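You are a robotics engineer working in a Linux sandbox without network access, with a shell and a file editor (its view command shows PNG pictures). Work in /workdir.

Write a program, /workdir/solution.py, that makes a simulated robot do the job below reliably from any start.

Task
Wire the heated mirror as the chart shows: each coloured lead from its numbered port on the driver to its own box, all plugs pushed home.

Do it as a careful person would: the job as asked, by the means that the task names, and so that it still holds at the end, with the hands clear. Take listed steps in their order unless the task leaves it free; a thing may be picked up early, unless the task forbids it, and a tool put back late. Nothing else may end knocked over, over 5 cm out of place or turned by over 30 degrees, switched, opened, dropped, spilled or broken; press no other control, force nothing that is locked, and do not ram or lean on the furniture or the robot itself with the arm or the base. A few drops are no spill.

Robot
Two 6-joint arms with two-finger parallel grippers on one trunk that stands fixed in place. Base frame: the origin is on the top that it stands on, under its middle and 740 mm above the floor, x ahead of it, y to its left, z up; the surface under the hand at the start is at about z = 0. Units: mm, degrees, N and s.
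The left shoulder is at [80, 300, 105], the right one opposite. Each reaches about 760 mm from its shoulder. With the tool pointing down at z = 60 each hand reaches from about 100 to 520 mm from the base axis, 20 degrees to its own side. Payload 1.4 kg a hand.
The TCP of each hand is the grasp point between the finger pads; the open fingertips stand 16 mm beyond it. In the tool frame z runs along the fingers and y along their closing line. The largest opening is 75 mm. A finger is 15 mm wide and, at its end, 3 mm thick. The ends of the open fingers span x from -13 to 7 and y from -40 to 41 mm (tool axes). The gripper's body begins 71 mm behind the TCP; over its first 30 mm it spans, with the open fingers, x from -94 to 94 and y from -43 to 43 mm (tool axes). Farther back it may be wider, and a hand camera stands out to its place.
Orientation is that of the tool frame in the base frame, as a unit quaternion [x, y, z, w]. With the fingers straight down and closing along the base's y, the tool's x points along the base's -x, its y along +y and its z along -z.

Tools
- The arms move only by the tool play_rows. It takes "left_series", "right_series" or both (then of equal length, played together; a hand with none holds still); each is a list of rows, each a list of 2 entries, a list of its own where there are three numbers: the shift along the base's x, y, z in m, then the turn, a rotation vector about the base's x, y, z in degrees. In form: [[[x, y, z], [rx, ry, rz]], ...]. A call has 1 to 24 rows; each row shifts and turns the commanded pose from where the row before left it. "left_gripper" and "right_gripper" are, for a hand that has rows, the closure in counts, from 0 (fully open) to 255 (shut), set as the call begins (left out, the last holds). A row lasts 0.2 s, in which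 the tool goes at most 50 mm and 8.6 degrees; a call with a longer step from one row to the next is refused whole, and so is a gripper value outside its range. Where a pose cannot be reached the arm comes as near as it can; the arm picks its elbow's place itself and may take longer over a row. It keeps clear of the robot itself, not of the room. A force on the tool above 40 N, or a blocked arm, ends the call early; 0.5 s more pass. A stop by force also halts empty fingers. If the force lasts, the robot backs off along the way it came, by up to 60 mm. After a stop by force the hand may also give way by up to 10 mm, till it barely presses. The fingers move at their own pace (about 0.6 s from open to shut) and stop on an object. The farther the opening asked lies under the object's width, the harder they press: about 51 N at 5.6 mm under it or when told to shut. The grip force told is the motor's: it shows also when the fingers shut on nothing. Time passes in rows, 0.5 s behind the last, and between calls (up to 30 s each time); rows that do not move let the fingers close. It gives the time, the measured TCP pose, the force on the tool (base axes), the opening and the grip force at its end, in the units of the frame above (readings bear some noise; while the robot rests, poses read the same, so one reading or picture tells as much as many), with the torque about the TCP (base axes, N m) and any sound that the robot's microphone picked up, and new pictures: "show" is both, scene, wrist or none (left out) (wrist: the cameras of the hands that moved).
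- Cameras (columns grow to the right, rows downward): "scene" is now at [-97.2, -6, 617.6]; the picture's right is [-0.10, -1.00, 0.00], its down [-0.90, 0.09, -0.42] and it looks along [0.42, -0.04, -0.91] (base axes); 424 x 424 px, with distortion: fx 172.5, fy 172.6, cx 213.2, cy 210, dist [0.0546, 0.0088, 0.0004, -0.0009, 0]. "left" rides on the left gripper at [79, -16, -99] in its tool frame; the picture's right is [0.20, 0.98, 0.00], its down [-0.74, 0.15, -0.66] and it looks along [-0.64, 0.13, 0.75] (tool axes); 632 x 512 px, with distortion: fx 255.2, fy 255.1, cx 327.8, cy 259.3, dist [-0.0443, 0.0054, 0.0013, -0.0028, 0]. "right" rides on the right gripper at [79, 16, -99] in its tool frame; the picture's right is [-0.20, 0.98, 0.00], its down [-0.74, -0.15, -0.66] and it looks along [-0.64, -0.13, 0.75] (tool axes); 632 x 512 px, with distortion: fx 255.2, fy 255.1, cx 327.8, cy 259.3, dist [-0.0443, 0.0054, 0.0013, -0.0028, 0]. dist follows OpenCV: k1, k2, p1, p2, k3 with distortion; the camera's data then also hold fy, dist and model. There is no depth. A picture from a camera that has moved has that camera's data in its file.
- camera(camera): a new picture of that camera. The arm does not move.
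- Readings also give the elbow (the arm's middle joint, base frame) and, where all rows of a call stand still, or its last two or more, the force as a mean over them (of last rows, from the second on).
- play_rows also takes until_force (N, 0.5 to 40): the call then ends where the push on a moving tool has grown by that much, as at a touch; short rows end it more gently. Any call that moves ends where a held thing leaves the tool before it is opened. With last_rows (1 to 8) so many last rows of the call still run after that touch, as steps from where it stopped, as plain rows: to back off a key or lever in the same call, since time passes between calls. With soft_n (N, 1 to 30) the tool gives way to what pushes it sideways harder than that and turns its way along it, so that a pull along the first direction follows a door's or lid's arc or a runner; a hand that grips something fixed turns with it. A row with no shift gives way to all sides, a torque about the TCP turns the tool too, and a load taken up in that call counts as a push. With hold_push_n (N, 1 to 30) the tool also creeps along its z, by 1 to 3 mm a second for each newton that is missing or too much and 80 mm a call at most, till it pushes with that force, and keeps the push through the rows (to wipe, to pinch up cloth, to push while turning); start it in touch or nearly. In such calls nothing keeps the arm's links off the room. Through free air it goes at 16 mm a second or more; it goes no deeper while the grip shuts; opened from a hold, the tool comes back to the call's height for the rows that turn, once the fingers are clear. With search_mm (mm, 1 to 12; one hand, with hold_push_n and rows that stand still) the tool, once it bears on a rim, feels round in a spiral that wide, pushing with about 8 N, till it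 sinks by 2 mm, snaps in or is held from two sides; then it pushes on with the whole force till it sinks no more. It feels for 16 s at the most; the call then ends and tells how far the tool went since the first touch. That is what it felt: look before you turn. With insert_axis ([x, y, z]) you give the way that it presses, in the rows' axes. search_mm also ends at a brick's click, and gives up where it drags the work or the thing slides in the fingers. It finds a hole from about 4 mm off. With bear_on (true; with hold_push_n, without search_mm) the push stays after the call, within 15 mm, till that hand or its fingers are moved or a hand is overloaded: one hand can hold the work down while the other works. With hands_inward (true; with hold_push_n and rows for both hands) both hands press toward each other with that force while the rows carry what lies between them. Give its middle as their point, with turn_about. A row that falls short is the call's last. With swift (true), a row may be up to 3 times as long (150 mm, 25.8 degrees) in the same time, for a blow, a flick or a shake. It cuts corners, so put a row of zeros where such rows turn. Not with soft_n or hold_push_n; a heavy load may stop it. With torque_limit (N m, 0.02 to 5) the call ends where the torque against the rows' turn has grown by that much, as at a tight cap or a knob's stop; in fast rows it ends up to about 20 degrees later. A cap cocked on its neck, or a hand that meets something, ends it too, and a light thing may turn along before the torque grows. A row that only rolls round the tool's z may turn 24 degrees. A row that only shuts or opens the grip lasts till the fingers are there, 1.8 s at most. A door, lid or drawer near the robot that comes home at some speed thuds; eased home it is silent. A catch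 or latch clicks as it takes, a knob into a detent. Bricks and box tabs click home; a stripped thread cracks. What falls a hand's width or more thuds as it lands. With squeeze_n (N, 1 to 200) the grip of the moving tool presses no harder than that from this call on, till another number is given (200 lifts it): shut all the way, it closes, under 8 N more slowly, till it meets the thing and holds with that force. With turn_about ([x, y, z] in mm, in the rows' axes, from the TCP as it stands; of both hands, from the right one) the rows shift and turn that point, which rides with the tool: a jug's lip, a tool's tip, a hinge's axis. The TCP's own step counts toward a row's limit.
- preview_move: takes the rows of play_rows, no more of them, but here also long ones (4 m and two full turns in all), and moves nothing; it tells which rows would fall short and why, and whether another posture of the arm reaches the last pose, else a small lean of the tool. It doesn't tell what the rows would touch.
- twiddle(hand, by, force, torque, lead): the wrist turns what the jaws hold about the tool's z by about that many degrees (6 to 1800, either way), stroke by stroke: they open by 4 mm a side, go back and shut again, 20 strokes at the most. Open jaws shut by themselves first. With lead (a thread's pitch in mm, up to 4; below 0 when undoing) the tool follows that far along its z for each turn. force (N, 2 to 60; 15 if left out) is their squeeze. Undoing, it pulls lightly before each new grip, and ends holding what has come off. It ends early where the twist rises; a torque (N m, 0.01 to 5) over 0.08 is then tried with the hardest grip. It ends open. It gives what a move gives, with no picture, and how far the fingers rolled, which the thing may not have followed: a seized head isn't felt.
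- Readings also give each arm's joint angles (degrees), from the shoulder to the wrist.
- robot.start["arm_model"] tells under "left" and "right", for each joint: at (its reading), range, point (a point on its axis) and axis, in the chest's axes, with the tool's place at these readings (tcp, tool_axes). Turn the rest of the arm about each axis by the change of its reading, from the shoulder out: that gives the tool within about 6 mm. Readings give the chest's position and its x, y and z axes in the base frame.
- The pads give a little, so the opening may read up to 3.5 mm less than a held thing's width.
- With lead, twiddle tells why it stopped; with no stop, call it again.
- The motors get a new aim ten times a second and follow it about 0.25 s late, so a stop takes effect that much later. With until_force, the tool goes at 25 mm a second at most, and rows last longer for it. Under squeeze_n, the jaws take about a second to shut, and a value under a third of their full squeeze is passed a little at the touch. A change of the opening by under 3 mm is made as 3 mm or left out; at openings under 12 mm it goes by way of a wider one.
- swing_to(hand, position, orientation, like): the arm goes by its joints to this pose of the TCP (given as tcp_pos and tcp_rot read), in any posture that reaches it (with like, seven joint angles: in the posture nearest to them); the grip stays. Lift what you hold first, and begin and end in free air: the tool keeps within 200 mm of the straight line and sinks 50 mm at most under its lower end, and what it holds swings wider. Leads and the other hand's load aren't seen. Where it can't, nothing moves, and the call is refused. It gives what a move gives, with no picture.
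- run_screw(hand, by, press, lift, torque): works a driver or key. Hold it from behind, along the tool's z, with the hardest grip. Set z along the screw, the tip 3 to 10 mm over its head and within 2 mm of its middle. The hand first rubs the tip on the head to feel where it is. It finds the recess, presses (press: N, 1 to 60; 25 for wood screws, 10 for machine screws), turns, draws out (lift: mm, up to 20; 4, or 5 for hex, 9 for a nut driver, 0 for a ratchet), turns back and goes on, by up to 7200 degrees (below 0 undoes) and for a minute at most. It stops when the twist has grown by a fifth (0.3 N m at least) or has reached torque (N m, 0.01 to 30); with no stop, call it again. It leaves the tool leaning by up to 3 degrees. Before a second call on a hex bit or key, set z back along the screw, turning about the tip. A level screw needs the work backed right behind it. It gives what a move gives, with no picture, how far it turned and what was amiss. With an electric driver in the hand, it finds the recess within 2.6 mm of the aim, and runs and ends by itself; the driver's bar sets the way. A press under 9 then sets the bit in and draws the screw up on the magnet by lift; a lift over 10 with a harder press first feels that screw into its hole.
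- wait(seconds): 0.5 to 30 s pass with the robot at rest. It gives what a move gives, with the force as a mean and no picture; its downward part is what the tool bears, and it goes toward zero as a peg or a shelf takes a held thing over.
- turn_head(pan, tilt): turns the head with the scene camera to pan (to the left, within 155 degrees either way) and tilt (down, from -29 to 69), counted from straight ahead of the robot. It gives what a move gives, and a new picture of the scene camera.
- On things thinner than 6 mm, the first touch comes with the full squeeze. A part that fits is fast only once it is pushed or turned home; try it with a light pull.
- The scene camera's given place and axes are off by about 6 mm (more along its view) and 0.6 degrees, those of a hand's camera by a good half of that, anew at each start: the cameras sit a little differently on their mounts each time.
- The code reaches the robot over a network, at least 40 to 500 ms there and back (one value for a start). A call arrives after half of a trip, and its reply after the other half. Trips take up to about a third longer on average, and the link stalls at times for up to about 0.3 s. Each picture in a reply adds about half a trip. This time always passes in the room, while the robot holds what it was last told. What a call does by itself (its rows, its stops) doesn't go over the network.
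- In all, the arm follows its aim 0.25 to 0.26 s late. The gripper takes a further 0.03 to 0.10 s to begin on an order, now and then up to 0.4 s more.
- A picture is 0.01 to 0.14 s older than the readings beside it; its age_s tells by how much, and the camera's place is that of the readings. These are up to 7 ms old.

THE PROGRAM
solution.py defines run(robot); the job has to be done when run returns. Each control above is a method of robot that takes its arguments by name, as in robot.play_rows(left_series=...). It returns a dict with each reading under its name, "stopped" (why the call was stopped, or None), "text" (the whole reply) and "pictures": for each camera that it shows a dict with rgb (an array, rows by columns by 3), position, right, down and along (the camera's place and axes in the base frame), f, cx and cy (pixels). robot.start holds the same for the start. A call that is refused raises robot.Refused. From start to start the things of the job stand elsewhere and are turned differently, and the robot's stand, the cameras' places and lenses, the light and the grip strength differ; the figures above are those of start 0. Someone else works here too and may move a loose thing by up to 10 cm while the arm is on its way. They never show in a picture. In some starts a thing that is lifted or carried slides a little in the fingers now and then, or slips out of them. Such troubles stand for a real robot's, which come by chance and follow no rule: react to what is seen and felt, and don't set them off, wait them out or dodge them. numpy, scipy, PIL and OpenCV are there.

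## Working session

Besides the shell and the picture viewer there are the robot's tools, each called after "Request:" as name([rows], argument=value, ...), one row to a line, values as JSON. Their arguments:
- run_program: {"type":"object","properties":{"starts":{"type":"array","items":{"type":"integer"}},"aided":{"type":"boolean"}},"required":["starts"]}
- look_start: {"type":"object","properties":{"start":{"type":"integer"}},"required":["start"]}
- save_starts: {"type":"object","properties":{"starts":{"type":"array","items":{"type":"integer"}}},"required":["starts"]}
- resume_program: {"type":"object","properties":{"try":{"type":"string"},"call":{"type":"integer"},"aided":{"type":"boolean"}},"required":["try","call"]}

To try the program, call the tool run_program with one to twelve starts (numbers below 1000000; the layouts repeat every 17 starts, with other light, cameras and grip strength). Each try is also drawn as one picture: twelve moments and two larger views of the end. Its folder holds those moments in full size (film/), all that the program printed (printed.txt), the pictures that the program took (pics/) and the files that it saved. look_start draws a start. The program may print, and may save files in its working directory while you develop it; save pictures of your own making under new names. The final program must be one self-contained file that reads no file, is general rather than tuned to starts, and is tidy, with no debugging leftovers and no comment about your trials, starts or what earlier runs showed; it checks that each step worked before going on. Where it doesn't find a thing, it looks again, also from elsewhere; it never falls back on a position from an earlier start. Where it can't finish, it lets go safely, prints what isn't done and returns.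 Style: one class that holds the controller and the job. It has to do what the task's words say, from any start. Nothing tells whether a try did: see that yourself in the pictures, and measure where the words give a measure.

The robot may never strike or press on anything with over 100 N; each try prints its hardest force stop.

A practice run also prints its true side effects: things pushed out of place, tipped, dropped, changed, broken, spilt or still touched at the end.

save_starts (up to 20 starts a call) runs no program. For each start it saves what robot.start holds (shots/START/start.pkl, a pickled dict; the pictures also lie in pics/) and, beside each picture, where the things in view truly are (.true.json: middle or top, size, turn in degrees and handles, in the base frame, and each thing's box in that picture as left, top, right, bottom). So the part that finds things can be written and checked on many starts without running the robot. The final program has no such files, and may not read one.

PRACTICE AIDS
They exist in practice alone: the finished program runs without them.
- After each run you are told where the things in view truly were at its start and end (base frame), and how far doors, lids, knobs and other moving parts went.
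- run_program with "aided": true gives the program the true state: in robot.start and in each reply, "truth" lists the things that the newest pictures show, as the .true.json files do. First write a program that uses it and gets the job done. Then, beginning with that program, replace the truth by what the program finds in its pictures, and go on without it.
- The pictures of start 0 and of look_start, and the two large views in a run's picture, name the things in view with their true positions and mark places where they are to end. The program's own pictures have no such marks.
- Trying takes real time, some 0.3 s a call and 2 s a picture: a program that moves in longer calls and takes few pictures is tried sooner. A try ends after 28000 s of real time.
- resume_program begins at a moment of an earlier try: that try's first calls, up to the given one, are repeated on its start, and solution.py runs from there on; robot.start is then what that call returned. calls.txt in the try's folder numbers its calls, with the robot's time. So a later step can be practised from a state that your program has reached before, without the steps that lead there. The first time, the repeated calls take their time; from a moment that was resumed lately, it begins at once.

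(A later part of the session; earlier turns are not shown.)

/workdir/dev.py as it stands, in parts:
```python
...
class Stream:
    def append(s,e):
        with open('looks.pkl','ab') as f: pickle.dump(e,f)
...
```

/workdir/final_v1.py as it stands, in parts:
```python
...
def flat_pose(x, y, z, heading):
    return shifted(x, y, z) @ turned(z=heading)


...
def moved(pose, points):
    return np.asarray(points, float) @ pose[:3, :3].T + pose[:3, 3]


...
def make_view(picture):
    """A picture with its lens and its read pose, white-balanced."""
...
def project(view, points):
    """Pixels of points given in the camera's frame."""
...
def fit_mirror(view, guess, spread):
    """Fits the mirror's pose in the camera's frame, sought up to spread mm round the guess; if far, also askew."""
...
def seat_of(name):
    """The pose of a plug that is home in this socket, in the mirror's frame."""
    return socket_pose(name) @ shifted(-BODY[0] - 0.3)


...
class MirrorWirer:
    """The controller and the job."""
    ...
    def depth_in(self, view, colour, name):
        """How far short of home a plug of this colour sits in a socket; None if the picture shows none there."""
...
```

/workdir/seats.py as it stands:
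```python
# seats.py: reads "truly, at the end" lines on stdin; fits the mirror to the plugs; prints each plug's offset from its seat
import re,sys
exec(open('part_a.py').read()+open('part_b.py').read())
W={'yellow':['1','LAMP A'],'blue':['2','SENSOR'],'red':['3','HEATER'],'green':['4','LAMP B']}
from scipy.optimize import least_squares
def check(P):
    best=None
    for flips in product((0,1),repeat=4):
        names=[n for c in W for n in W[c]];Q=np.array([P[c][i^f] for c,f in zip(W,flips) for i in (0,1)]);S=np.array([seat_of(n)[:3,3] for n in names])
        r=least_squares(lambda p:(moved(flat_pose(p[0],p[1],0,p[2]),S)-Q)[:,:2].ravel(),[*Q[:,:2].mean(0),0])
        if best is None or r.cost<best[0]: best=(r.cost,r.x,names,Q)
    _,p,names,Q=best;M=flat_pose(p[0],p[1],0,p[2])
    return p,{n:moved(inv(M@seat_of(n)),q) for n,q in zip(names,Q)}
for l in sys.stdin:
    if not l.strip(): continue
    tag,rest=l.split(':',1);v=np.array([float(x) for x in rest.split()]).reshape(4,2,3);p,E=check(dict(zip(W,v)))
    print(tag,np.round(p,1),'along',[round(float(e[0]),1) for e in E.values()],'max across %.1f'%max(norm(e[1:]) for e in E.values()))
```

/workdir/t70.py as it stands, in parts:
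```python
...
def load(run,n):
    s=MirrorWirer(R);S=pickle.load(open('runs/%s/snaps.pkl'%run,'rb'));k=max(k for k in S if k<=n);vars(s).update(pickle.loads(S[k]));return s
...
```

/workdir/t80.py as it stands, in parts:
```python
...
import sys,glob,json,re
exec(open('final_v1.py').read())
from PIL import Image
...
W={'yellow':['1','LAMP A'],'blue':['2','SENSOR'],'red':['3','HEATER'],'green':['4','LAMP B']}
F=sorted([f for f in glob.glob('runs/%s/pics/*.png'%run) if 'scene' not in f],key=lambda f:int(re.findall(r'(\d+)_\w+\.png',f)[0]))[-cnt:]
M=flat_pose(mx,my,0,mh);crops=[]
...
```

View /workdir/v/a.png

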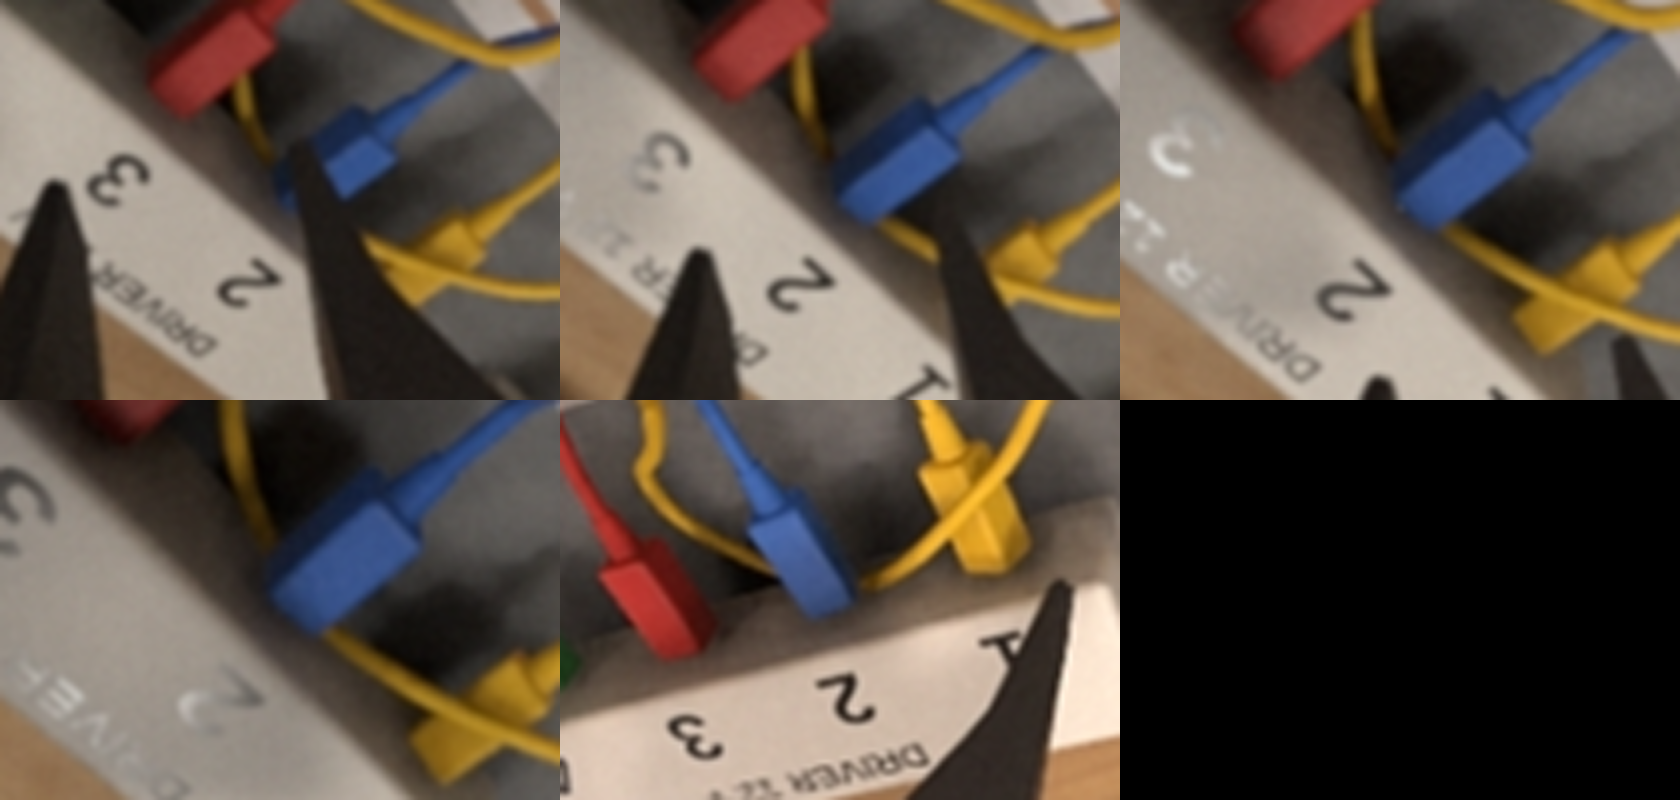

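Request:
run_program(starts=[205,207,212,216,219,227,235,225,231,226,230,221], aided=false)

```text
start 205: the program ran to its end; ended at 1451 s after 768 calls; force stops 0; side effects: none; picture: runs/045_start205/film.png
truly, at the start (base frame, mm): yellow lead middle [365.0, -542.0, 11.0]; yellow plug middle [247.0, -509.0, 15.0], turned -96.0 degrees; yellow plug middle [243.0, -551.0, 15.0], turned -96.0 degrees; blue lead middle [392.0, 275.0, 11.0]; blue plug middle [278.0, 326.0, 15.0], turned -104.0 degrees; blue plug middle [268.0, 286.0, 15.0], turned -104.0 degrees; red lead middle [357.0, -625.0, 11.0]; red plug middle [238.0, -593.0, 15.0], turned -96.0 degrees; red plug middle [234.0, -634.0, 15.0], turned -96.0 degrees; green lead middle [371.0, 194.0, 11.0]; green plug middle [260.0, 244.0, 15.0], turned -104.0 degrees; green plug middle [249.0, 204.0, 15.0], turned -104.0 degrees; lead board middle [353.0, 242.0, 4.0], turned -104.0 degrees; heated mirror middle [294.0, -132.0, 27.0], turned -89.0 degrees; wiring chart middle [634.0, 183.0, 133.0], turned -90.0 degrees; small red t-shirt middle [612.0, -190.0, 22.0], its own corners (two of the hem, then the upper outer ends) [[561.0, -213.0, 3.0], [616.0, -184.0, 2.0], [644.0, -252.0, 1.0], [568.0, -75.0, 2.0]], the middle of its top edge [657.0, -155.0, 2.0], 22% lying open
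truly, at the end (base frame, mm): yellow lead middle [239.0, -31.0, 32.0]; yellow plug middle [356.0, -69.0, 34.0], turned 91.0 degrees; yellow plug middle [357.0, 23.0, 34.0], turned 91.0 degrees; blue lead middle [218.0, -111.0, 24.0]; blue plug middle [211.0, -252.0, 34.0], turned 1.0 degrees; blue plug middle [360.0, -111.0, 34.0], turned 91.0 degrees; red lead middle [221.0, -153.0, 37.0]; red plug middle [358.0, -153.0, 34.0], turned 91.0 degrees; red plug middle [207.0, -18.0, 35.0], turned 1.0 degrees; green lead middle [242.0, -228.0, 21.0]; green plug middle [362.0, -286.0, 34.0], turned 90.0 degrees; green plug middle [359.0, -195.0, 34.0], turned 91.0 degrees; cable board middle [331.0, -581.0, 4.0], turned -96.0 degrees; lead board middle [353.0, 242.0, 4.0], turned -104.0 degrees
All plugs are home.

start 207: the program ran to its end; ended at 1297 s after 723 calls; force stops 1, the hardest at 40 N; side effects: none; picture: runs/045_start207/film.png
truly, at the start (base frame, mm): yellow lead middle [370.0, -549.0, 11.0]; yellow plug middle [252.0, -515.0, 15.0], turned -96.0 degrees; yellow plug middle [247.0, -557.0, 15.0], turned -96.0 degrees; blue lead middle [380.0, 230.0, 11.0]; blue plug middle [262.0, 268.0, 15.0], turned -98.0 degrees; blue plug middle [256.0, 227.0, 15.0], turned -98.0 degrees; red lead middle [360.0, -633.0, 11.0]; red plug middle [242.0, -599.0, 15.0], turned -96.0 degrees; red plug middle [238.0, -640.0, 15.0], turned -96.0 degrees; green lead middle [368.0, 147.0, 11.0]; green plug middle [252.0, 185.0, 15.0], turned -98.0 degrees; green plug middle [246.0, 143.0, 15.0], turned -98.0 degrees; lead board middle [345.0, 193.0, 4.0], turned -98.0 degrees; heated mirror middle [305.0, -188.0, 27.0], turned -79.0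 degrees; wiring chart middle [614.0, 146.0, 133.0], turned -87.0 degrees; small red t-shirt middle [612.0, -190.0, 22.0], its own corners (two of the hem, then the upper outer ends) [[561.0, -213.0, 3.0], [616.0, -184.0, 2.0], [644.0, -252.0, 1.0], [568.0, -75.0, 2.0]], the middle of its top edge [657.0, -155.0, 2.0], 22% lying open
truly, at the end (base frame, mm): yellow lead middle [232.0, -94.0, 35.0]; yellow plug middle [355.0, -115.0, 34.0], turned 100.0 degrees; yellow plug middle [341.0, -24.0, 34.0], turned 101.0 degrees; blue lead middle [225.0, -171.0, 33.0]; blue plug middle [243.0, -320.0, 34.0], turned 10.0 degrees; blue plug middle [366.0, -156.0, 34.0], turned 101.0 degrees; red lead middle [238.0, -224.0, 29.0]; red plug middle [371.0, -198.0, 34.0], turned 101.0 degrees; red plug middle [200.0, -91.0, 34.0], turned -170.0 degrees; green lead middle [271.0, -289.0, 21.0]; green plug middle [397.0, -329.0, 34.0], turned 100.0 degrees; green plug middle [379.0, -239.0, 34.0], turned 100.0 degrees; cable board middle [335.0, -588.0, 4.0], turned -96.0 degrees; lead board middle [345.0, 193.0, 4.0], turned -98.0 degrees; heated mirror middle [305.0, -188.0, 27.0], turned -80.0 degrees
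Setback: the right hand was stopped: stopped in row 3 (right hand): the force on the tool passed its limit at 40 N (the readings are from after the stop); the commanded pose is now the measured one
All plugs are home.

start 212: the program ran to its end; ended at 1212 s after 741 calls; force stops 0; side effects: none; picture: runs/045_start212/film.png
truly, at the start (base frame, mm): yellow lead middle [371.0, -586.0, 11.0]; yellow plug middle [259.0, -536.0, 15.0], turned -104.0 degrees; yellow plug middle [249.0, -577.0, 15.0], turned -104.0 degrees; blue lead middle [402.0, 255.0, 11.0]; blue plug middle [277.0, 260.0, 15.0], turned -82.0 degrees; blue plug middle [283.0, 218.0, 15.0], turned -82.0 degrees; red lead middle [351.0, -667.0, 11.0]; red plug middle [239.0, -618.0, 15.0], turned -104.0 degrees; red plug middle [229.0, -659.0, 15.0], turned -104.0 degrees; green lead middle [413.0, 172.0, 11.0]; green plug middle [291.0, 177.0, 15.0], turned -82.0 degrees; green plug middle [296.0, 135.0, 15.0], turned -82.0 degrees; lead board middle [378.0, 210.0, 4.0], turned -82.0 degrees; heated mirror middle [321.0, -173.0, 27.0], turned -86.0 degrees; wiring chart middle [630.0, 195.0, 133.0], turned -90.0 degrees; small red t-shirt middle [612.0, -190.0, 22.0], its own corners (two of the hem, then the upper outer ends) [[561.0, -213.0, 3.0], [616.0, -184.0, 2.0], [644.0, -252.0, 1.0], [568.0, -75.0, 2.0]], the middle of its top edge [657.0, -155.0, 2.0], 22% lying open
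truly, at the end (base frame, mm): yellow lead middle [285.0, -55.0, 34.0]; yellow plug middle [380.0, -106.0, 34.0], turned 94.0 degrees; yellow plug middle [376.0, -14.0, 33.0], turned 130.0 degrees; blue lead middle [244.0, -156.0, 20.0]; blue plug middle [245.0, -297.0, 34.0], turned 4.0 degrees; blue plug middle [385.0, -148.0, 34.0], turned 94.0 degrees; red lead middle [245.0, -209.0, 34.0]; red plug middle [386.0, -190.0, 34.0], turned 94.0 degrees; red plug middle [228.0, -64.0, 34.0], turned -176.0 degrees; green lead middle [275.0, -284.0, 37.0]; green plug middle [398.0, -323.0, 34.0], turned 94.0 degrees; green plug middle [389.0, -232.0, 34.0], turned 95.0 degrees; cable board middle [332.0, -619.0, 4.0], turned -104.0 degrees; lead board middle [378.0, 210.0, 4.0], turned -82.0 degrees
Setback: the right arm cannot reach its goal
All plugs are home.

start 216: the program ran to its end; ended at 1076 s after 712 calls; force stops 0; side effects: none; picture: runs/045_start216/film.png
truly, at the start (base frame, mm): yellow lead middle [366.0, -359.0, 11.0]; yellow plug middle [258.0, -301.0, 15.0], turned -108.0 degrees; yellow plug middle [245.0, -341.0, 15.0], turned -108.0 degrees; blue lead middle [386.0, 442.0, 11.0]; blue plug middle [275.0, 499.0, 15.0], turned -107.0 degrees; blue plug middle [262.0, 459.0, 15.0], turned -107.0 degrees; red lead middle [340.0, -439.0, 11.0]; red plug middle [232.0, -381.0, 15.0], turned -108.0 degrees; green lead middle [361.0, 362.0, 11.0]; green plug middle [252.0, 418.0, 15.0], turned -107.0 degrees; green plug middle [239.0, 378.0, 15.0], turned -107.0 degrees; lead board middle [344.0, 411.0, 4.0], turned -107.0 degrees; cable board middle [325.0, -390.0, 4.0], turned -108.0 degrees; folded blue t-shirt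 middle [618.0, -397.0, 31.0], turned 1.0 degrees; folded green t-shirt middle [615.0, -399.0, 10.0], turned -1.0 degrees; heated mirror middle [290.0, 9.0, 27.0], turned -83.0 degrees
truly, at the end (base frame, mm): yellow lead middle [226.0, 99.0, 23.0]; yellow plug middle [346.0, 79.0, 34.0], turned 97.0 degrees; yellow plug middle [338.0, 171.0, 34.0], turned 97.0 degrees; blue lead middle [209.0, 29.0, 24.0]; blue plug middle [219.0, -117.0, 34.0], turned 6.0 degrees; blue plug middle [353.0, 38.0, 34.0], turned 97.0 degrees; red lead middle [212.0, -29.0, 27.0]; red plug middle [356.0, -4.0, 34.0], turned 97.0 degrees; red plug middle [193.0, 113.0, 34.0], turned -174.0 degrees; green lead middle [252.0, -114.0, 34.0]; green plug middle [373.0, -137.0, 34.0], turned 96.0 degrees; green plug middle [361.0, -46.0, 34.0], turned 97.0 degrees; lead board middle [344.0, 411.0, 4.0], turned -107.0 degrees; cable board middle [325.0, -390.0, 4.0], turned -108.0 degrees
All plugs are home.

start 219: the program ran to its end; ended at 1920 s after 1309 calls; force stops 2, the hardest at 40 N; side effects: none; picture: runs/045_start219/film.png
truly, at the start (base frame, mm): yellow lead middle [325.0, -349.0, 11.0]; yellow plug middle [221.0, -285.0, 15.0], turned -112.0 degrees; yellow plug middle [205.0, -324.0, 15.0], turned -112.0 degrees; blue lead middle [326.0, 508.0, 11.0]; blue plug middle [218.0, 570.0, 15.0], turned -110.0 degrees; blue plug middle [204.0, 531.0, 15.0], turned -110.0 degrees; red lead middle [294.0, -427.0, 11.0]; green lead middle [298.0, 429.0, 11.0]; green plug middle [191.0, 490.0, 15.0], turned -110.0 degrees; cable board middle [282.0, -377.0, 4.0], turned -112.0 degrees; wiring chart middle [561.0, 408.0, 133.0], turned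 -90.0 degrees; folded blue t-shirt middle [568.0, -347.0, 31.0], turned 1.0 degrees; folded green t-shirt middle [565.0, -349.0, 10.0], turned -1.0 degrees; lead board middle [284.0, 479.0, 4.0], turned -110.0 degrees; heated mirror middle [281.0, 29.0, 27.0], turned -89.0 degrees; small red t-shirt middle [562.0, 60.0, 22.0], its own corners (two of the hem, then the upper outer ends) [[511.0, 37.0, 3.0], [566.0, 66.0, 2.0], [594.0, -2.0, 1.0], [518.0, 175.0, 2.0]], the middle of its top edge [607.0, 95.0, 2.0], 22% lying open
truly, at the end (base frame, mm): yellow lead middle [227.0, 147.0, 32.0]; yellow plug middle [343.0, 93.0, 33.0], turned 91.0 degrees; yellow plug middle [344.0, 185.0, 34.0], turned 90.0 degrees; blue lead middle [201.0, 55.0, 20.0]; blue plug middle [197.0, -90.0, 34.0], turned 1.0 degrees; blue plug middle [346.0, 51.0, 34.0], turned 91.0 degrees; red lead middle [231.0, 101.0, 38.0]; red plug middle [345.0, 9.0, 34.0], turned 89.0 degrees; red plug middle [194.0, 143.0, 35.0], turned -179.0 degrees; green lead middle [236.0, -92.0, 36.0]; green plug middle [348.0, -125.0, 34.0], turned 91.0 degrees; green plug middle [345.0, -34.0, 34.0], turned 91.0 degrees; lead board middle [284.0, 479.0, 4.0], turned -110.0 degrees; cable board middle [286.0, -379.0, 4.0], turned -113.0 degrees
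Setback: the right hand was stopped: stopped in row 1 (right hand): the force on the tool passed its limit at 40 N (the readings are from after the stop); the commanded pose is now the measured one
Setback: the left hand did not arrive
Setback: the left hand was held back, as by a cord
Setback: the fingers closed on more than the red cord
Setback: the left hand was stopped: stopped in row 3 (left hand): the force on the tool passed its limit at 40 N (the readings are from after the stop); the commanded pose is now the measured one
All plugs are home.

start 227: the program ran to its end; ended at 4520 s after 2431 calls; force stops 8, the hardest at 44 N; side effects: none; picture: runs/045_start227/film.png
truly, at the start (base frame, mm): yellow lead middle [338.0, -362.0, 11.0]; yellow plug middle [220.0, -329.0, 15.0], turned -96.0 degrees; yellow plug middle [216.0, -371.0, 15.0], turned -96.0 degrees; blue lead middle [324.0, 448.0, 11.0]; blue plug middle [201.0, 464.0, 15.0], turned -88.0 degrees; blue plug middle [202.0, 422.0, 15.0], turned -88.0 degrees; red lead middle [330.0, -445.0, 11.0]; red plug middle [211.0, -413.0, 15.0], turned -96.0 degrees; red plug middle [207.0, -454.0, 15.0], turned -96.0 degrees; green lead middle [328.0, 364.0, 11.0]; green plug middle [206.0, 380.0, 15.0], turned -88.0 degrees; green plug middle [208.0, 338.0, 15.0], turned -88.0 degrees; cable board middle [304.0, -401.0, 4.0], turned -96.0 degrees; lead board middle [296.0, 405.0, 4.0], turned -88.0 degrees; wiring chart middle [561.0, 399.0, 133.0], turned -88.0 degrees; folded blue t-shirt middle [568.0, -397.0, 31.0], turned 1.0 degrees
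truly, at the end (base frame, mm): yellow lead middle [300.0, 52.0, 33.0]; yellow plug middle [336.0, 47.0, 33.0], turned 77.0 degrees; yellow plug middle [358.0, 135.0, 34.0], turned -102.0 degrees; blue lead middle [190.0, 48.0, 25.0]; blue plug middle [149.0, -95.0, 34.0], turned -13.0 degrees; blue plug middle [326.0, 6.0, 33.0], turned 76.0 degrees; red lead middle [248.0, -104.0, 38.0]; red plug middle [316.0, -35.0, 34.0], turned 77.0 degrees; red plug middle [361.0, -170.0, 24.0], turned 151.0 degrees; green lead middle [186.0, -81.0, 22.0]; green plug middle [286.0, -166.0, 34.0], turned 77.0 degrees; green plug middle [306.0, -76.0, 34.0], turned 76.0 degrees; cable board middle [304.0, -401.0, 4.0], turned -96.0 degrees; lead board middle [296.0, 405.0, 4.0], turned -88.0 degrees
Setback: the left hand did not arrive
Setback: no loose red plug was found
Setback: no loose red plug was found
Setback: no loose red plug was found
Setback: no loose red plug was found
Setback: no loose red plug was found
Setback: no loose red plug was found
Setback: no loose red plug was found
Setback: no loose red plug was found
Setback: no loose red plug was found
Setback: no loose red plug was found
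Setback: no loose red plug was found
Setback: no loose red plug was found
Setback: no loose red plug was found
Setback: no loose red plug was found
Setback: no loose red plug was found
Setback: no loose red plug was found
Setback: no loose red plug was found
Setback: no loose red plug was found
Setback: no loose red plug was found
Setback: no loose red plug was found
Setback: no loose red plug was found
Setback: no loose red plug was found
Setback: no loose red plug was found
Setback: no loose red plug was found
Not done: no plug is home in 2, HEATER.

start 235: the program ran to its end; ended at 2259 s after 1036 calls; force stops 0; side effects: none; picture: runs/045_start235/film.png
truly, at the start (base frame, mm): yellow lead middle [355.0, -545.0, 11.0]; yellow plug middle [235.0, -571.0, 15.0], turned -68.0 degrees; yellow plug middle [251.0, -609.0, 15.0], turned -68.0 degrees; blue lead middle [399.0, 247.0, 11.0]; blue plug middle [276.0, 266.0, 15.0], turned -89.0 degrees; blue plug middle [277.0, 224.0, 15.0], turned -89.0 degrees; red lead middle [386.0, -623.0, 11.0]; red plug middle [266.0, -648.0, 15.0], turned -68.0 degrees; red plug middle [282.0, -687.0, 15.0], turned -68.0 degrees; green lead middle [401.0, 163.0, 11.0]; green plug middle [280.0, 182.0, 15.0], turned -89.0 degrees; green plug middle [281.0, 140.0, 15.0], turned -89.0 degrees; lead board middle [370.0, 205.0, 4.0], turned -89.0 degrees; heated mirror middle [317.0, -199.0, 27.0], turned -87.0 degrees; small red t-shirt middle [612.0, -190.0, 22.0], its own corners (two of the hem, then the upper outer ends) [[561.0, -213.0, 3.0], [616.0, -184.0, 2.0], [644.0, -252.0, 1.0], [568.0, -75.0, 2.0]], the middle of its top edge [657.0, -155.0, 2.0], 22% lying open; wiring chart middle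 [631.0, 155.0, 133.0], turned -89.0 degrees
truly, at the end (base frame, mm): yellow lead middle [283.0, -112.0, 22.0]; yellow plug middle [379.0, -132.0, 34.0], turned 94.0 degrees; yellow plug middle [373.0, -40.0, 34.0], turned 94.0 degrees; blue lead middle [251.0, -171.0, 27.0]; blue plug middle [246.0, -324.0, 34.0], turned 5.0 degrees; blue plug middle [385.0, -174.0, 34.0], turned 95.0 degrees; red lead middle [246.0, -191.0, 52.0]; red plug middle [386.0, -215.0, 34.0], turned 94.0 degrees; red plug middle [227.0, -91.0, 34.0], turned 3.0 degrees; green lead middle [274.0, -299.0, 21.0]; green plug middle [395.0, -349.0, 34.0], turned 94.0 degrees; green plug middle [389.0, -258.0, 34.0], turned 95.0 degrees; cable board middle [343.0, -595.0, 4.0], turned -68.0 degrees; lead board middle [370.0, 205.0, 4.0], turned -89.0 degrees; heated mirror middle [321.0, -200.0, 27.0], turned -85.0 degrees
Setback: something keeps the fingers from the green plug
Setback: the right hand was held back, as by a cord
Not done: no plug is home in LAMP B.

start 225: the program ran to its end; ended at 1388 s after 834 calls; force stops 0; side effects: none; picture: runs/045_start225/film.png
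truly, at the start (base frame, mm): yellow lead middle [378.0, -224.0, 11.0]; yellow plug middle [259.0, -196.0, 15.0], turned -93.0 degrees; yellow plug middle [256.0, -238.0, 15.0], turned -93.0 degrees; blue lead middle [391.0, 544.0, 11.0]; blue plug middle [267.0, 548.0, 15.0], turned -82.0 degrees; blue plug middle [273.0, 506.0, 15.0], turned -82.0 degrees; red lead middle [374.0, -307.0, 11.0]; red plug middle [254.0, -280.0, 15.0], turned -93.0 degrees; red plug middle [252.0, -322.0, 15.0], turned -93.0 degrees; green lead middle [403.0, 461.0, 11.0]; green plug middle [281.0, 465.0, 15.0], turned -82.0 degrees; green plug middle [287.0, 423.0, 15.0], turned -82.0 degrees; cable board middle [346.0, -264.0, 4.0], turned -93.0 degrees; lead board middle [368.0, 498.0, 4.0], turned -82.0 degrees; folded blue t-shirt middle [618.0, -297.0, 31.0], turned 1.0 degrees; folded green t-shirt middle [615.0, -299.0, 10.0], turned -1.0 degrees
truly, at the end (base frame, mm): yellow lead middle [268.0, 265.0, 23.0]; yellow plug middle [383.0, 242.0, 34.0], turned 91.0 degrees; yellow plug middle [383.0, 333.0, 34.0], turned 93.0 degrees; blue lead middle [247.0, 207.0, 23.0]; blue plug middle [239.0, 57.0, 34.0], turned 2.0 degrees; blue plug middle [387.0, 200.0, 34.0], turned 91.0 degrees; red lead middle [239.0, 148.0, 35.0]; red plug middle [385.0, 158.0, 34.0], turned 91.0 degrees; red plug middle [234.0, 291.0, 34.0], turned -179.0 degrees; green lead middle [270.0, 77.0, 22.0]; green plug middle [390.0, 24.0, 33.0], turned 91.0 degrees; green plug middle [386.0, 116.0, 34.0], turned 91.0 degrees; lead board middle [368.0, 498.0, 4.0], turned -82.0 degrees; cable board middle [346.0, -264.0, 4.0], turned -93.0 degrees
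All plugs are home.

start 231: the program ran to its end; ended at 1230 s after 794 calls; force stops 0; side effects: none; picture: runs/045_start231/film.png
truly, at the start (base frame, mm): yellow lead middle [315.0, -308.0, 11.0]; yellow plug middle [192.0, -306.0, 15.0], turned -81.0 degrees; yellow plug middle [198.0, -347.0, 15.0], turned -81.0 degrees; blue lead middle [318.0, 442.0, 11.0]; blue plug middle [194.0, 447.0, 15.0], turned -83.0 degrees; blue plug middle [199.0, 405.0, 15.0], turned -83.0 degrees; red lead middle [328.0, -391.0, 11.0]; green lead middle [329.0, 359.0, 11.0]; green plug middle [207.0, 364.0, 15.0], turned -83.0 degrees; green plug middle [212.0, 322.0, 15.0], turned -83.0 degrees; lead board middle [294.0, 396.0, 4.0], turned -83.0 degrees; cable board middle [291.0, -354.0, 4.0], turned -81.0 degrees; folded blue t-shirt middle [568.0, -397.0, 31.0], turned 1.0 degrees; folded green t-shirt middle [565.0, -399.0, 10.0], turned -1.0 degrees; wiring chart middle [575.0, 400.0, 133.0], turned -91.0 degrees; heated mirror middle [233.0, -2.0, 27.0], turned -85.0 degrees
truly, at the end (base frame, mm): yellow lead middle [171.0, 89.0, 23.0]; yellow plug middle [291.0, 67.0, 34.0], turned 95.0 degrees; yellow plug middle [285.0, 158.0, 34.0], turned 96.0 degrees; blue lead middle [159.0, 13.0, 39.0]; blue plug middle [159.0, -127.0, 34.0], turned -175.0 degrees; blue plug middle [297.0, 25.0, 34.0], turned 95.0 degrees; red lead middle [157.0, -37.0, 20.0]; red plug middle [298.0, -17.0, 34.0], turned 95.0 degrees; red plug middle [138.0, 106.0, 34.0], turned -176.0 degrees; green lead middle [320.0, -95.0, 37.0]; green plug middle [312.0, -150.0, 34.0], turned 95.0 degrees; green plug middle [302.0, -59.0, 34.0], turned 95.0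 degrees; lead board middle [294.0, 396.0, 4.0], turned -83.0 degrees; cable board middle [293.0, -356.0, 4.0], turned -81.0 degrees
All plugs are home.

start 226: the program ran to its end; ended at 1435 s after 801 calls; force stops 1, the hardest at 40 N; side effects: none; picture: runs/045_start226/film.png
truly, at the start (base frame, mm): yellow lead middle [360.0, -579.0, 11.0]; yellow plug middle [238.0, -578.0, 15.0], turned -81.0 degrees; yellow plug middle [244.0, -619.0, 15.0], turned -81.0 degrees; blue lead middle [396.0, 195.0, 11.0]; blue plug middle [282.0, 245.0, 15.0], turned -104.0 degrees; blue plug middle [272.0, 204.0, 15.0], turned -104.0 degrees; red lead middle [374.0, -662.0, 11.0]; red plug middle [251.0, -661.0, 15.0], turned -81.0 degrees; red plug middle [258.0, -702.0, 15.0], turned -81.0 degrees; green lead middle [376.0, 113.0, 11.0]; green plug middle [264.0, 163.0, 15.0], turned -104.0 degrees; green plug middle [254.0, 122.0, 15.0], turned -104.0 degrees; heated mirror middle [300.0, -220.0, 27.0], turned -101.0 degrees; lead board middle [357.0, 161.0, 4.0], turned -104.0 degrees; small red t-shirt middle [612.0, -190.0, 22.0], its own corners (two of the hem, then the upper outer ends) [[561.0, -213.0, 3.0], [616.0, -184.0, 2.0], [644.0, -252.0, 1.0], [568.0, -75.0, 2.0]], the middle of its top edge [657.0, -155.0, 2.0], 22% lying open; wiring chart middle [630.0, 162.0, 133.0], turned -90.0 degrees
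truly, at the end (base frame, mm): yellow lead middle [274.0, -102.0, 30.0]; yellow plug middle [372.0, -171.0, 34.0], turned 78.0 degrees; yellow plug middle [393.0, -81.0, 34.0], turned -75.0 degrees; blue lead middle [221.0, -179.0, 27.0]; blue plug middle [191.0, -318.0, 34.0], turned -12.0 degrees; blue plug middle [366.0, -213.0, 34.0], turned 78.0 degrees; red lead middle [221.0, -220.0, 37.0]; red plug middle [356.0, -253.0, 34.0], turned 79.0 degrees; red plug middle [238.0, -90.0, 34.0], turned 172.0 degrees; green lead middle [226.0, -303.0, 32.0]; green plug middle [331.0, -385.0, 34.0], turned 78.0 degrees; green plug middle [347.0, -295.0, 34.0], turned 79.0 degrees; cable board middle [337.0, -626.0, 4.0], turned -81.0 degrees; heated mirror middle [298.0, -220.0, 27.0], turned -102.0 degrees
All plugs are home.

start 230: the program ran to its end; ended at 4114 s after 2150 calls; force stops 0; side effects: none; picture: runs/045_start230/film.png
truly, at the start (base frame, mm): yellow lead middle [372.0, -124.0, 11.0]; yellow plug middle [249.0, -123.0, 15.0], turned -80.0 degrees; yellow plug middle [256.0, -165.0, 15.0], turned -80.0 degrees; blue lead middle [346.0, 632.0, 11.0]; blue plug middle [226.0, 597.0, 15.0], turned -64.0 degrees; blue plug middle [244.0, 559.0, 15.0], turned -64.0 degrees; red lead middle [386.0, -206.0, 11.0]; red plug middle [263.0, -206.0, 15.0], turned -80.0 degrees; red plug middle [270.0, -247.0, 15.0], turned -80.0 degrees; green lead middle [383.0, 556.0, 11.0]; green plug middle [265.0, 522.0, 15.0], turned -64.0 degrees; green plug middle [283.0, 485.0, 15.0], turned -64.0 degrees; heated mirror middle [303.0, 167.0, 27.0], turned -87.0 degrees; cable board middle [349.0, -170.0, 4.0], turned -80.0 degrees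; folded blue t-shirt middle [618.0, -247.0, 31.0], turned 1.0 degrees; folded green t-shirt middle [615.0, -249.0, 10.0], turned -1.0 degrees
truly, at the end (base frame, mm): yellow lead middle [249.0, 266.0, 22.0]; yellow plug middle [368.0, 236.0, 34.0], turned 91.0 degrees; yellow plug middle [367.0, 327.0, 34.0], turned 93.0 degrees; blue lead middle [236.0, 187.0, 29.0]; blue plug middle [224.0, 54.0, 34.0], turned 7.0 degrees; blue plug middle [371.0, 194.0, 34.0], turned 92.0 degrees; red lead middle [243.0, 182.0, 35.0]; red plug middle [370.0, 152.0, 34.0], turned 92.0 degrees; red plug middle [217.0, 283.0, 34.0], turned -179.0 degrees; green lead middle [260.0, 56.0, 24.0]; green plug middle [374.0, 18.0, 33.0], turned -110.0 degrees; green plug middle [371.0, 110.0, 34.0], turned 92.0 degrees; lead board middle [337.0, 581.0, 4.0], turned -64.0 degrees; heated mirror middle [306.0, 171.0, 27.0], turned -88.0 degrees
Setback: the fingers closed on more than the red cord
Setback: the left hand was held back, as by a cord
Setback: something keeps the fingers from the red plug
Setback: something keeps the fingers from the red plug
Setback: something keeps the fingers from the red plug
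Setback: the left hand did not arrive
Setback: the left arm cannot reach its goal
Setback: the left arm cannot reach its goal
Setback: something keeps the fingers from the blue plug
Setback: something keeps the fingers from the blue plug
Setback: something keeps the fingers from the blue plug
Setback: the right hand was held back, as by a cord
Setback: something keeps the fingers from the blue plug
Setback: something keeps the fingers from the blue plug
Setback: something keeps the fingers from the blue plug
Setback: the left hand was held back, as by a cord
Setback: something keeps the fingers from the blue plug
Setback: something keeps the fingers from the blue plug
Setback: something keeps the fingers from the blue plug
Setback: the left hand was held back, as by a cord
Setback: something keeps the fingers from the blue plug
Setback: something keeps the fingers from the blue plug
Setback: something keeps the fingers from the blue plug
Setback: the right hand was held back, as by a cord
Setback: something keeps the fingers from the blue plug
Setback: something keeps the fingers from the blue plug
Setback: something keeps the fingers from the blue plug
Not done: no plug is home in SENSOR.

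start 221: the program ran to its end; ended at 1155 s after 723 calls; force stops 0; side effects: none; picture: runs/045_start221/film.png
truly, at the start (base frame, mm): yellow lead middle [384.0, -384.0, 11.0]; yellow plug middle [262.0, -372.0, 15.0], turned -86.0 degrees; yellow plug middle [265.0, -414.0, 15.0], turned -86.0 degrees; blue lead middle [352.0, 390.0, 11.0]; blue plug middle [230.0, 365.0, 15.0], turned -88.0 degrees; red lead middle [390.0, -468.0, 11.0]; red plug middle [268.0, -456.0, 15.0], turned -86.0 degrees; red plug middle [271.0, -498.0, 15.0], turned -86.0 degrees; green lead middle [355.0, 306.0, 11.0]; green plug middle [234.0, 323.0, 15.0], turned -88.0 degrees; green plug middle [235.0, 281.0, 15.0], turned -88.0 degrees; lead board middle [324.0, 347.0, 4.0], turned -88.0 degrees; cable board middle [357.0, -429.0, 4.0], turned -86.0 degrees; wiring chart middle [612.0, 290.0, 133.0], turned -92.0 degrees; heated mirror middle [288.0, -26.0, 27.0], turned -101.0 degrees; folded green t-shirt middle [615.0, -499.0, 10.0], turned -1.0 degrees
truly, at the end (base frame, mm): yellow lead middle [262.0, 103.0, 33.0]; yellow plug middle [362.0, 23.0, 34.0], turned 79.0 degrees; yellow plug middle [382.0, 113.0, 33.0], turned 79.0 degrees; blue lead middle [212.0, 16.0, 22.0]; blue plug middle [182.0, -126.0, 34.0], turned -11.0 degrees; blue plug middle [356.0, -19.0, 34.0], turned 79.0 degrees; red lead middle [206.0, -40.0, 33.0]; red plug middle [346.0, -59.0, 34.0], turned 79.0 degrees; red plug middle [227.0, 103.0, 35.0], turned 169.0 degrees; green lead middle [215.0, -117.0, 35.0]; green plug middle [322.0, -191.0, 34.0], turned 79.0 degrees; green plug middle [338.0, -101.0, 34.0], turned 79.0 degrees; cable board middle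 [357.0, -429.0, 4.0], turned -86.0 degrees; lead board middle [324.0, 347.0, 4.0], turned -88.0 degrees
All plugs are home.
```

```bash
cd /workdir; python3 seats.py <<'EOF'
205: 356 -69 34 357 23 34 211 -252 34 360 -111 34 358 -153 34 207 -18 35 362 -286 34 359 -195 34
207: 355 -115 34 341 -24 34 243 -320 34 366 -156 34 371 -198 34 200 -91 34 397 -329 34 379 -239 34
212: 380 -106 34 376 -14 33 245 -297 34 385 -148 34 386 -190 34 228 -64 34 398 -323 34 389 -232 34
216: 346 79 34 338 171 34 219 -117 34 353 38 34 356 -4 34 193 113 34 373 -137 34 361 -46 34
219: 343 93 33 344 185 34 197 -90 34 346 51 34 345 9 34 194 143 35 348 -125 34 345 -34 34
227(heater plug replaced): 336 47 33 358 135 34 149 -95 34 326 6 33 316 -35 34 201 131 34 286 -166 34 306 -76 34
235: 379 -132 34 373 -40 34 246 -324 34 385 -174 34 386 -215 34 227 -91 34 395 -349 34 389 -258 34
225: 383 242 34 383 333 34 239 57 34 387 200 34 385 158 34 234 291 34 390 24 33 386 116 34
231: 291 67 34 285 158 34 159 -127 34 297 25 34 298 -17 34 138 106 34 312 -150 34 302 -59 34
226: 372 -171 34 393 -81 34 191 -318 34 366 -213 34 356 -253 34 238 -90 34 331 -385 34 347 -295 34
230: 368 236 34 367 327 34 224 54 34 371 194 34 370 152 34 217 283 34 374 18 33 371 110 34
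221: 362 23 34 382 113 33 182 -126 34 356 -19 34 346 -59 34 227 103 35 322 -191 34 338 -101 34
EOF
cat > t81.py <<'EOF'
# t81.py run first last step cols : contact sheet of the hand pictures of an unaided try
import sys,glob,re,cv2,numpy as np
run,a,b,step,cols=sys.argv[1],*map(int,sys.argv[2:6]);w=1800//cols
num=lambda f:int(re.findall(r'(\d+)_\w+\.png',f)[0])
F=[f for f in sorted(glob.glob('runs/%s/pics/*.png'%run),key=num) if a<=num(f)<=b and 'scene' not in f][::step]
ims=[]
for f in F:
    im=cv2.resize(cv2.imread(f)[:380,20:612],(w,int(w*380/592)),interpolation=cv2.INTER_AREA);cv2.putText(im,f.split('/')[-1][:-4],(4,16),0,.55,(255,0,255),2);ims.append(im)
ims+=[np.zeros_like(ims[0])]*(-len(ims)%cols)
cv2.imwrite('v/a.png',np.vstack([np.hstack(ims[i:i+cols]) for i in range(0,len(ims),cols)]));print(len(F))
EOF
for s in 227 235 230; do ls runs/045_start$s/pics | grep png | sort -n | tail -1; done
```

```text
205 [ 294.3 -133.1    1. ] along [-0.7, -0.3, 2.6, 2.2, -0.2, 1.4, 0.1, -0.8] max across 2.0
207 [ 305.  -189.    10.7] along [-0.7, 0.1, 2.5, 2.1, -0.3, 0.5, -0.1, -1.2] max across 1.1
212 [ 321.5 -173.7    4.2] along [-0.2, 0.3, 1.7, 2.2, -0.4, 1.1, -0.5, -0.3] max across 1.1
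216 [290.6   9.    6.7] along [-0.3, 0.2, 1.8, 1.6, -0.1, -0.5, -0.0, -0.9] max across 1.3
219 [280.8  28.6   0.9] along [-0.3, -0.1, 2.0, 2.1, 0.4, 0.5, -0.3, -0.9] max across 2.0
227(heater plug replaced) [258.5  -0.5 -13.1] along [1.2, 0.4, 0.7, 1.7, 0.3, -0.2, -0.1, -1.4] max across 1.3
235 [ 320.7 -200.     4.5] along [-0.0, -1.0, 2.7, 2.6, 0.5, 0.7, 0.1, -3.2] max across 1.4
225 [321.5 177.    1.4] along [-0.4, -0.3, 2.6, 2.7, -0.4, 1.0, -0.5, -1.0] max across 1.1
231 [233.4  -2.1   5.2] along [0.1, 0.1, 2.2, 2.5, -0.5, 1.0, -0.3, -0.8] max across 1.2
226 [ 297.9 -220.4  -11.5] along [-0.7, -0.2, 1.8, 1.7, -0.0, 0.7, -0.5, -0.5] max across 1.2
230 [305.8 171.1   1.5] along [0.3, -0.5, 2.2, -0.3, 0.1, -1.0, 0.1, -1.5] max across 1.3
221 [287.9 -27.  -11. ] along [-0.4, -0.1, 1.8, 2.2, -0.4, 0.8, -0.2, -1.0] max across 2.0
2496_left.png
1098_right.png
2216_left.png
```

```bash
cd /workdir && python3 t81.py 045_start235 600 1100 5 6; grep -c camera runs/045_start235/calls.txt
```

```text
32
301
```

View /workdir/v/a.png

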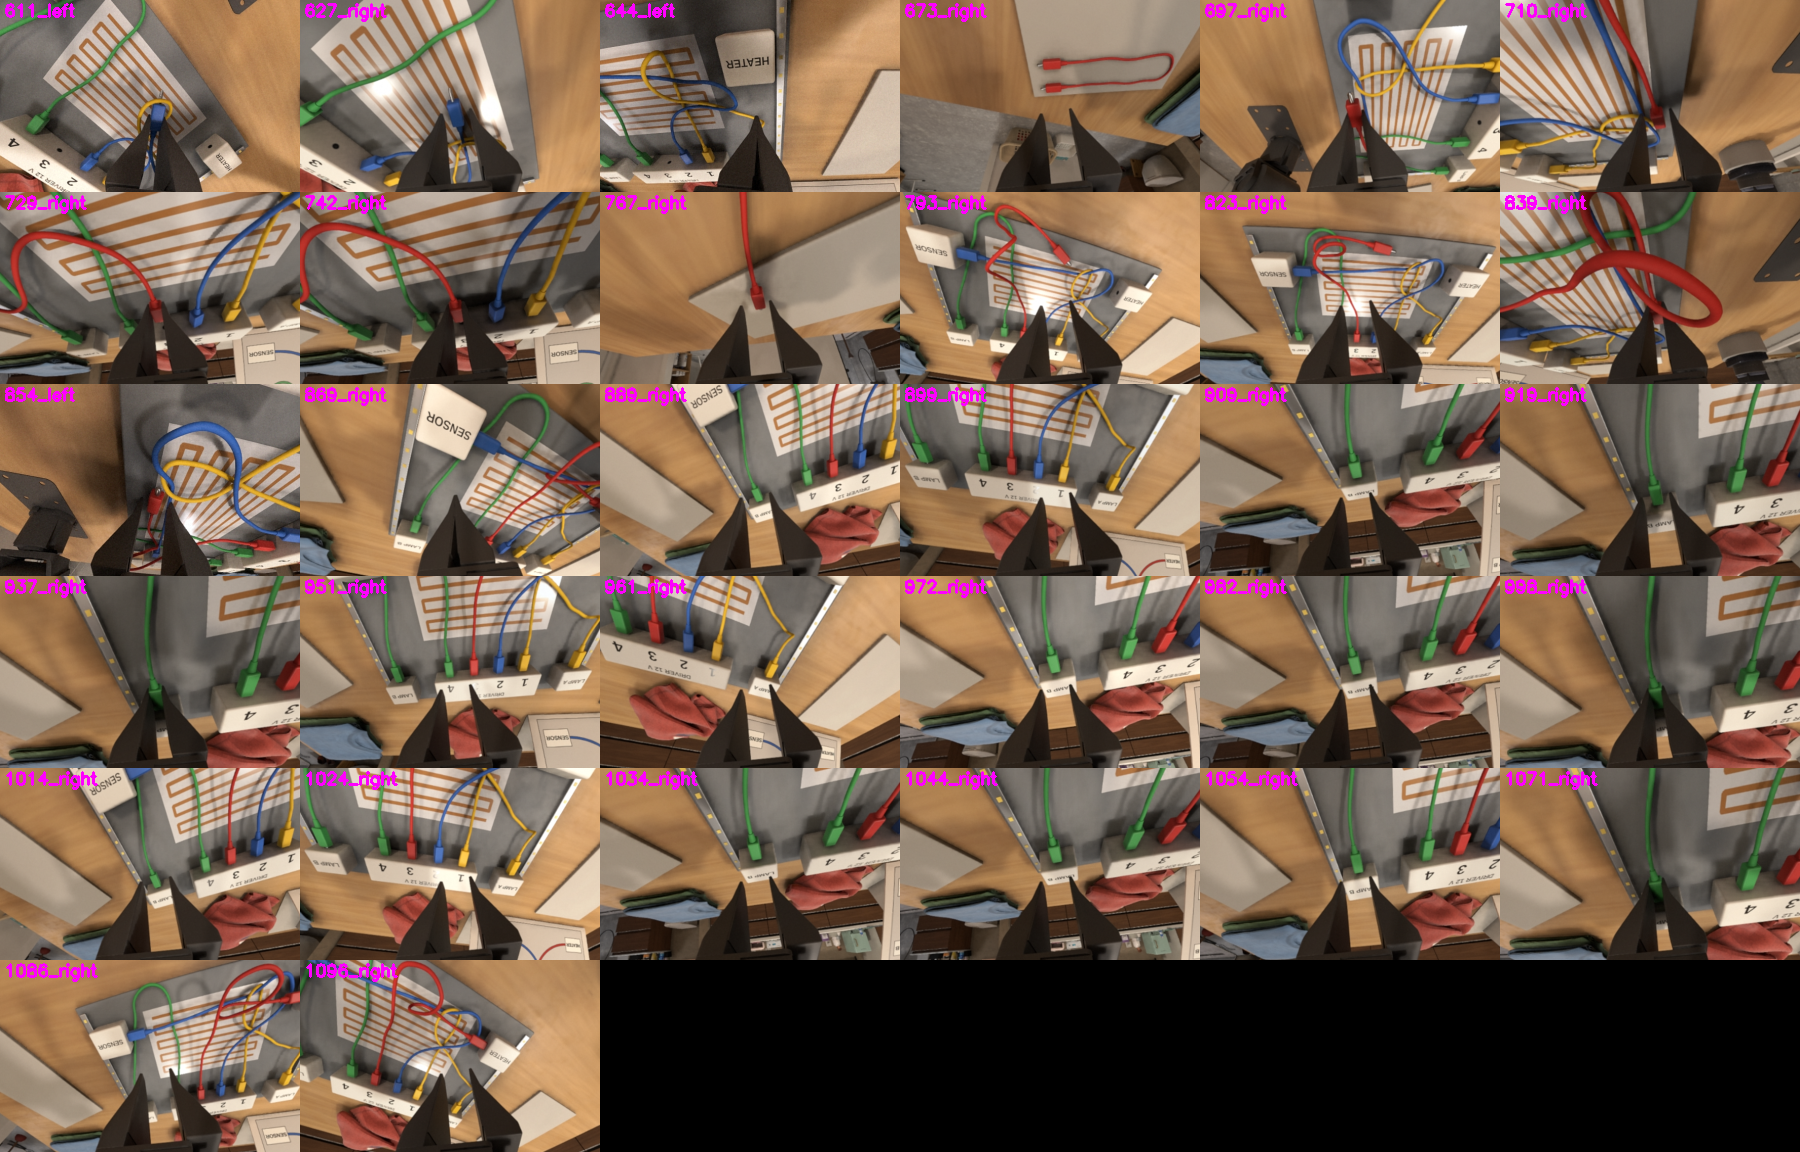

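```bash
cd /workdir; sed -n 835,1036p runs/045_start235/calls.txt | awk '{printf "%s:%s%s ", $1, int($2), substr($4,1,2)}'; echo; cat > t82.py <<'EOF'
# t82.py run mx my mh socket colour first last : zoomed crops of a socket, with the depth measured offline
import sys,glob,json,re
exec(open('final_v1.py').read())
from PIL import Image
np.set_printoptions(precision=1,suppress=True)
run,mx,my,mh,n,c,a,b=sys.argv[1],*map(float,sys.argv[2:5]),sys.argv[5],sys.argv[6],int(sys.argv[7]),int(sys.argv[8]);step=int(sys.argv[9]) if len(sys.argv)>9 else 1
num=lambda f:int(re.findall(r'(\d+)_\w+\.png',f)[0])
F=[f for f in sorted(glob.glob('runs/%s/pics/*.png'%run),key=num) if a<=num(f)<=b and 'scene' not in f][::step]
M=flat_pose(mx,my,0,mh);crops=[]
for f in F:
    pic=json.load(open(f[:-3]+'json'));pic['rgb']=np.array(Image.open(f).convert('RGB'));v=make_view(pic)
    p=moved(inv(v.pose)@M,seat_of(n)[:3,3]);u=project(v,p)
    if not(norm(p)<270 and 20<u[0]<610 and 20<u[1]<330): continue
    fit=fit_mirror(v,inv(v.pose)@M,39);v.camera=M@inv(fit.pose);d=MirrorWirer.depth_in(SimpleNamespace(mirror=M),v,c,n)
    u=project(v,moved(fit.pose if fit.share>.55 else inv(v.pose)@M,seat_of(n)[:3,3]))
    im=cv2.resize(cv2.getRectSubPix(pic['rgb'][...,::-1].copy(),(120,100),(float(u[0]),float(u[1]))),None,fx=2.5,fy=2.5,interpolation=cv2.INTER_CUBIC)
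    t='%d %d/%.2f d=%s'%(num(f),fit.good,fit.share,d if d is None else round(float(d),1));cv2.putText(im,t,(4,16),0,.55,(255,0,255),2);crops.append(im);print(t,end=' | ')
crops=crops[:24];crops+=[np.zeros_like(crops[0])]*(-len(crops)%6)
cv2.imwrite('v/a.png',np.vstack([np.hstack(crops[i:i+6]) for i in range(0,len(crops),6)]))
EOF
python3 t82.py 045_start235 320.7 -200 4.5 "LAMP B" green 885 1098 4
```

```text
835:1789ca 836:1791pl 837:1792ca 838:1795pl 839:1795ca 840:1798pl 841:1798ca 842:1807pl 843:1807ca 844:1811tu 845:1811ca 846:1819pl 847:1820ca 848:1823tu 849:1824ca 850:1832pl 851:1833ca 852:1836tu 853:1837ca 854:1846pl 855:1846ca 856:1848pl 857:1849ca 858:1851pl 859:1851ca 860:1853pl 861:1854pr 862:1860pl 863:1866pl 864:1867pl 865:1867ca 866:1870pl 867:1871pr 868:1876pl 869:1877ca 870:1878pr 871:1883pl 872:1884ca 873:1885pr 874:1888pl 875:1888ca 876:1891pl 877:1896pl 878:1901pl 879:1902pl 880:1904pl 881:1904ca 882:1907pl 883:1907ca 884:1910pl 885:1910ca 886:1913pl 887:1913ca 888:1916pl 889:1917ca 890:1919pl 891:1920ca 892:1922pl 893:1922ca 894:1925pl 895:1925ca 896:1928pl 897:1929ca 898:1931pl 899:1932ca 900:1940pl 901:1941ca 902:1944tu 903:1945ca 904:1953pl 905:1954ca 906:1957tu 907:1958ca 908:1966pl 909:1967ca 910:1970tu 911:1971ca 912:1979pl 913:1979ca 914:1983tu 915:1984ca 916:1992pl 917:1993ca 918:1996tu 919:1997ca 920:2005pl 921:2006ca 922:2007pl 923:2008ca 924:2010pl 925:2010ca 926:2013pl 927:2013pr 928:2019pl 929:2025pl 930:2026pl 931:2027ca 932:2030pl 933:2030pr 934:2036pl 935:2036ca 936:2037pr 937:2042pl 938:2043ca 939:2044pr 940:2047pl 941:2047ca 942:2050pl 943:2055pl 944:2059pl 945:2061pl 946:2063pl 947:2063ca 948:2066pl 949:2066ca 950:2068pl 951:2069ca 952:2071pl 953:2072ca 954:2075pl 955:2075ca 956:2077pl 957:2078ca 958:2080pl 959:2081ca 960:2083pl 961:2083ca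 962:2086pl 963:2087ca 964:2090pl 965:2090ca 966:2098pl 967:2098ca 968:2101tu 969:2102ca 970:2109pl 971:2110ca 972:2113tu 973:2114ca 974:2121pl 975:2121ca 976:2125tu 977:2125ca 978:2133pl 979:2133ca 980:2136tu 981:2137ca 982:2144pl 983:2145ca 984:2148tu 985:2149ca 986:2156pl 987:2156ca 988:2159tu 989:2160ca 990:2168pl 991:2168ca 992:2170pl 993:2171ca 994:2172pl 995:2173ca 996:2175pl 997:2176pr 998:2182pl 999:2187pl 1000:2189pl 1001:2189ca 1002:2192pl 1003:2192pr 1004:2198pl 1005:2198ca 1006:2199pr 1007:2205pl 1008:2205ca 1009:2206pr 1010:2210pl 1011:2210ca 1012:2213pl 1013:2218pl 1014:2222pl 1015:2224pl 1016:2226pl 1017:2226ca 1018:2229pl 1019:2229ca 1020:2231pl 1021:2232ca 1022:2234pl 1023:2235ca 1024:2238pl 1025:2238ca 1026:2240pl 1027:2241ca 1028:2243pl 1029:2244ca 1030:2246pl 1031:2246ca 1032:2249pl 1033:2250ca 1034:2252pl 1035:2253ca 1036:2259pl 
885 126/0.83 d=1.3 | 893 193/0.81 d=1.9 | 909 39/0.68 d=-0.2 | 917 72/0.80 d=1.4 | 931 52/0.67 d=0.9 | 945 217/0.83 d=1.4 | 953 198/0.82 d=1.7 | 970 34/0.58 d=-4.2 | 978 38/0.68 d=-0.1 | 986 64/0.74 d=1.1 | 1001 53/0.70 d=1.3 | 1014 168/0.85 d=0.9 | 1030 50/0.74 d=0.9 | 1038 49/0.74 d=0.5 | 1046 50/0.75 d=0.6 | 1054 73/0.79 d=1.1 | 1068 52/0.66 d=1.2 | 1082 231/0.85 d=1.7 | 1090 189/0.83 d=2.6 | 
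```

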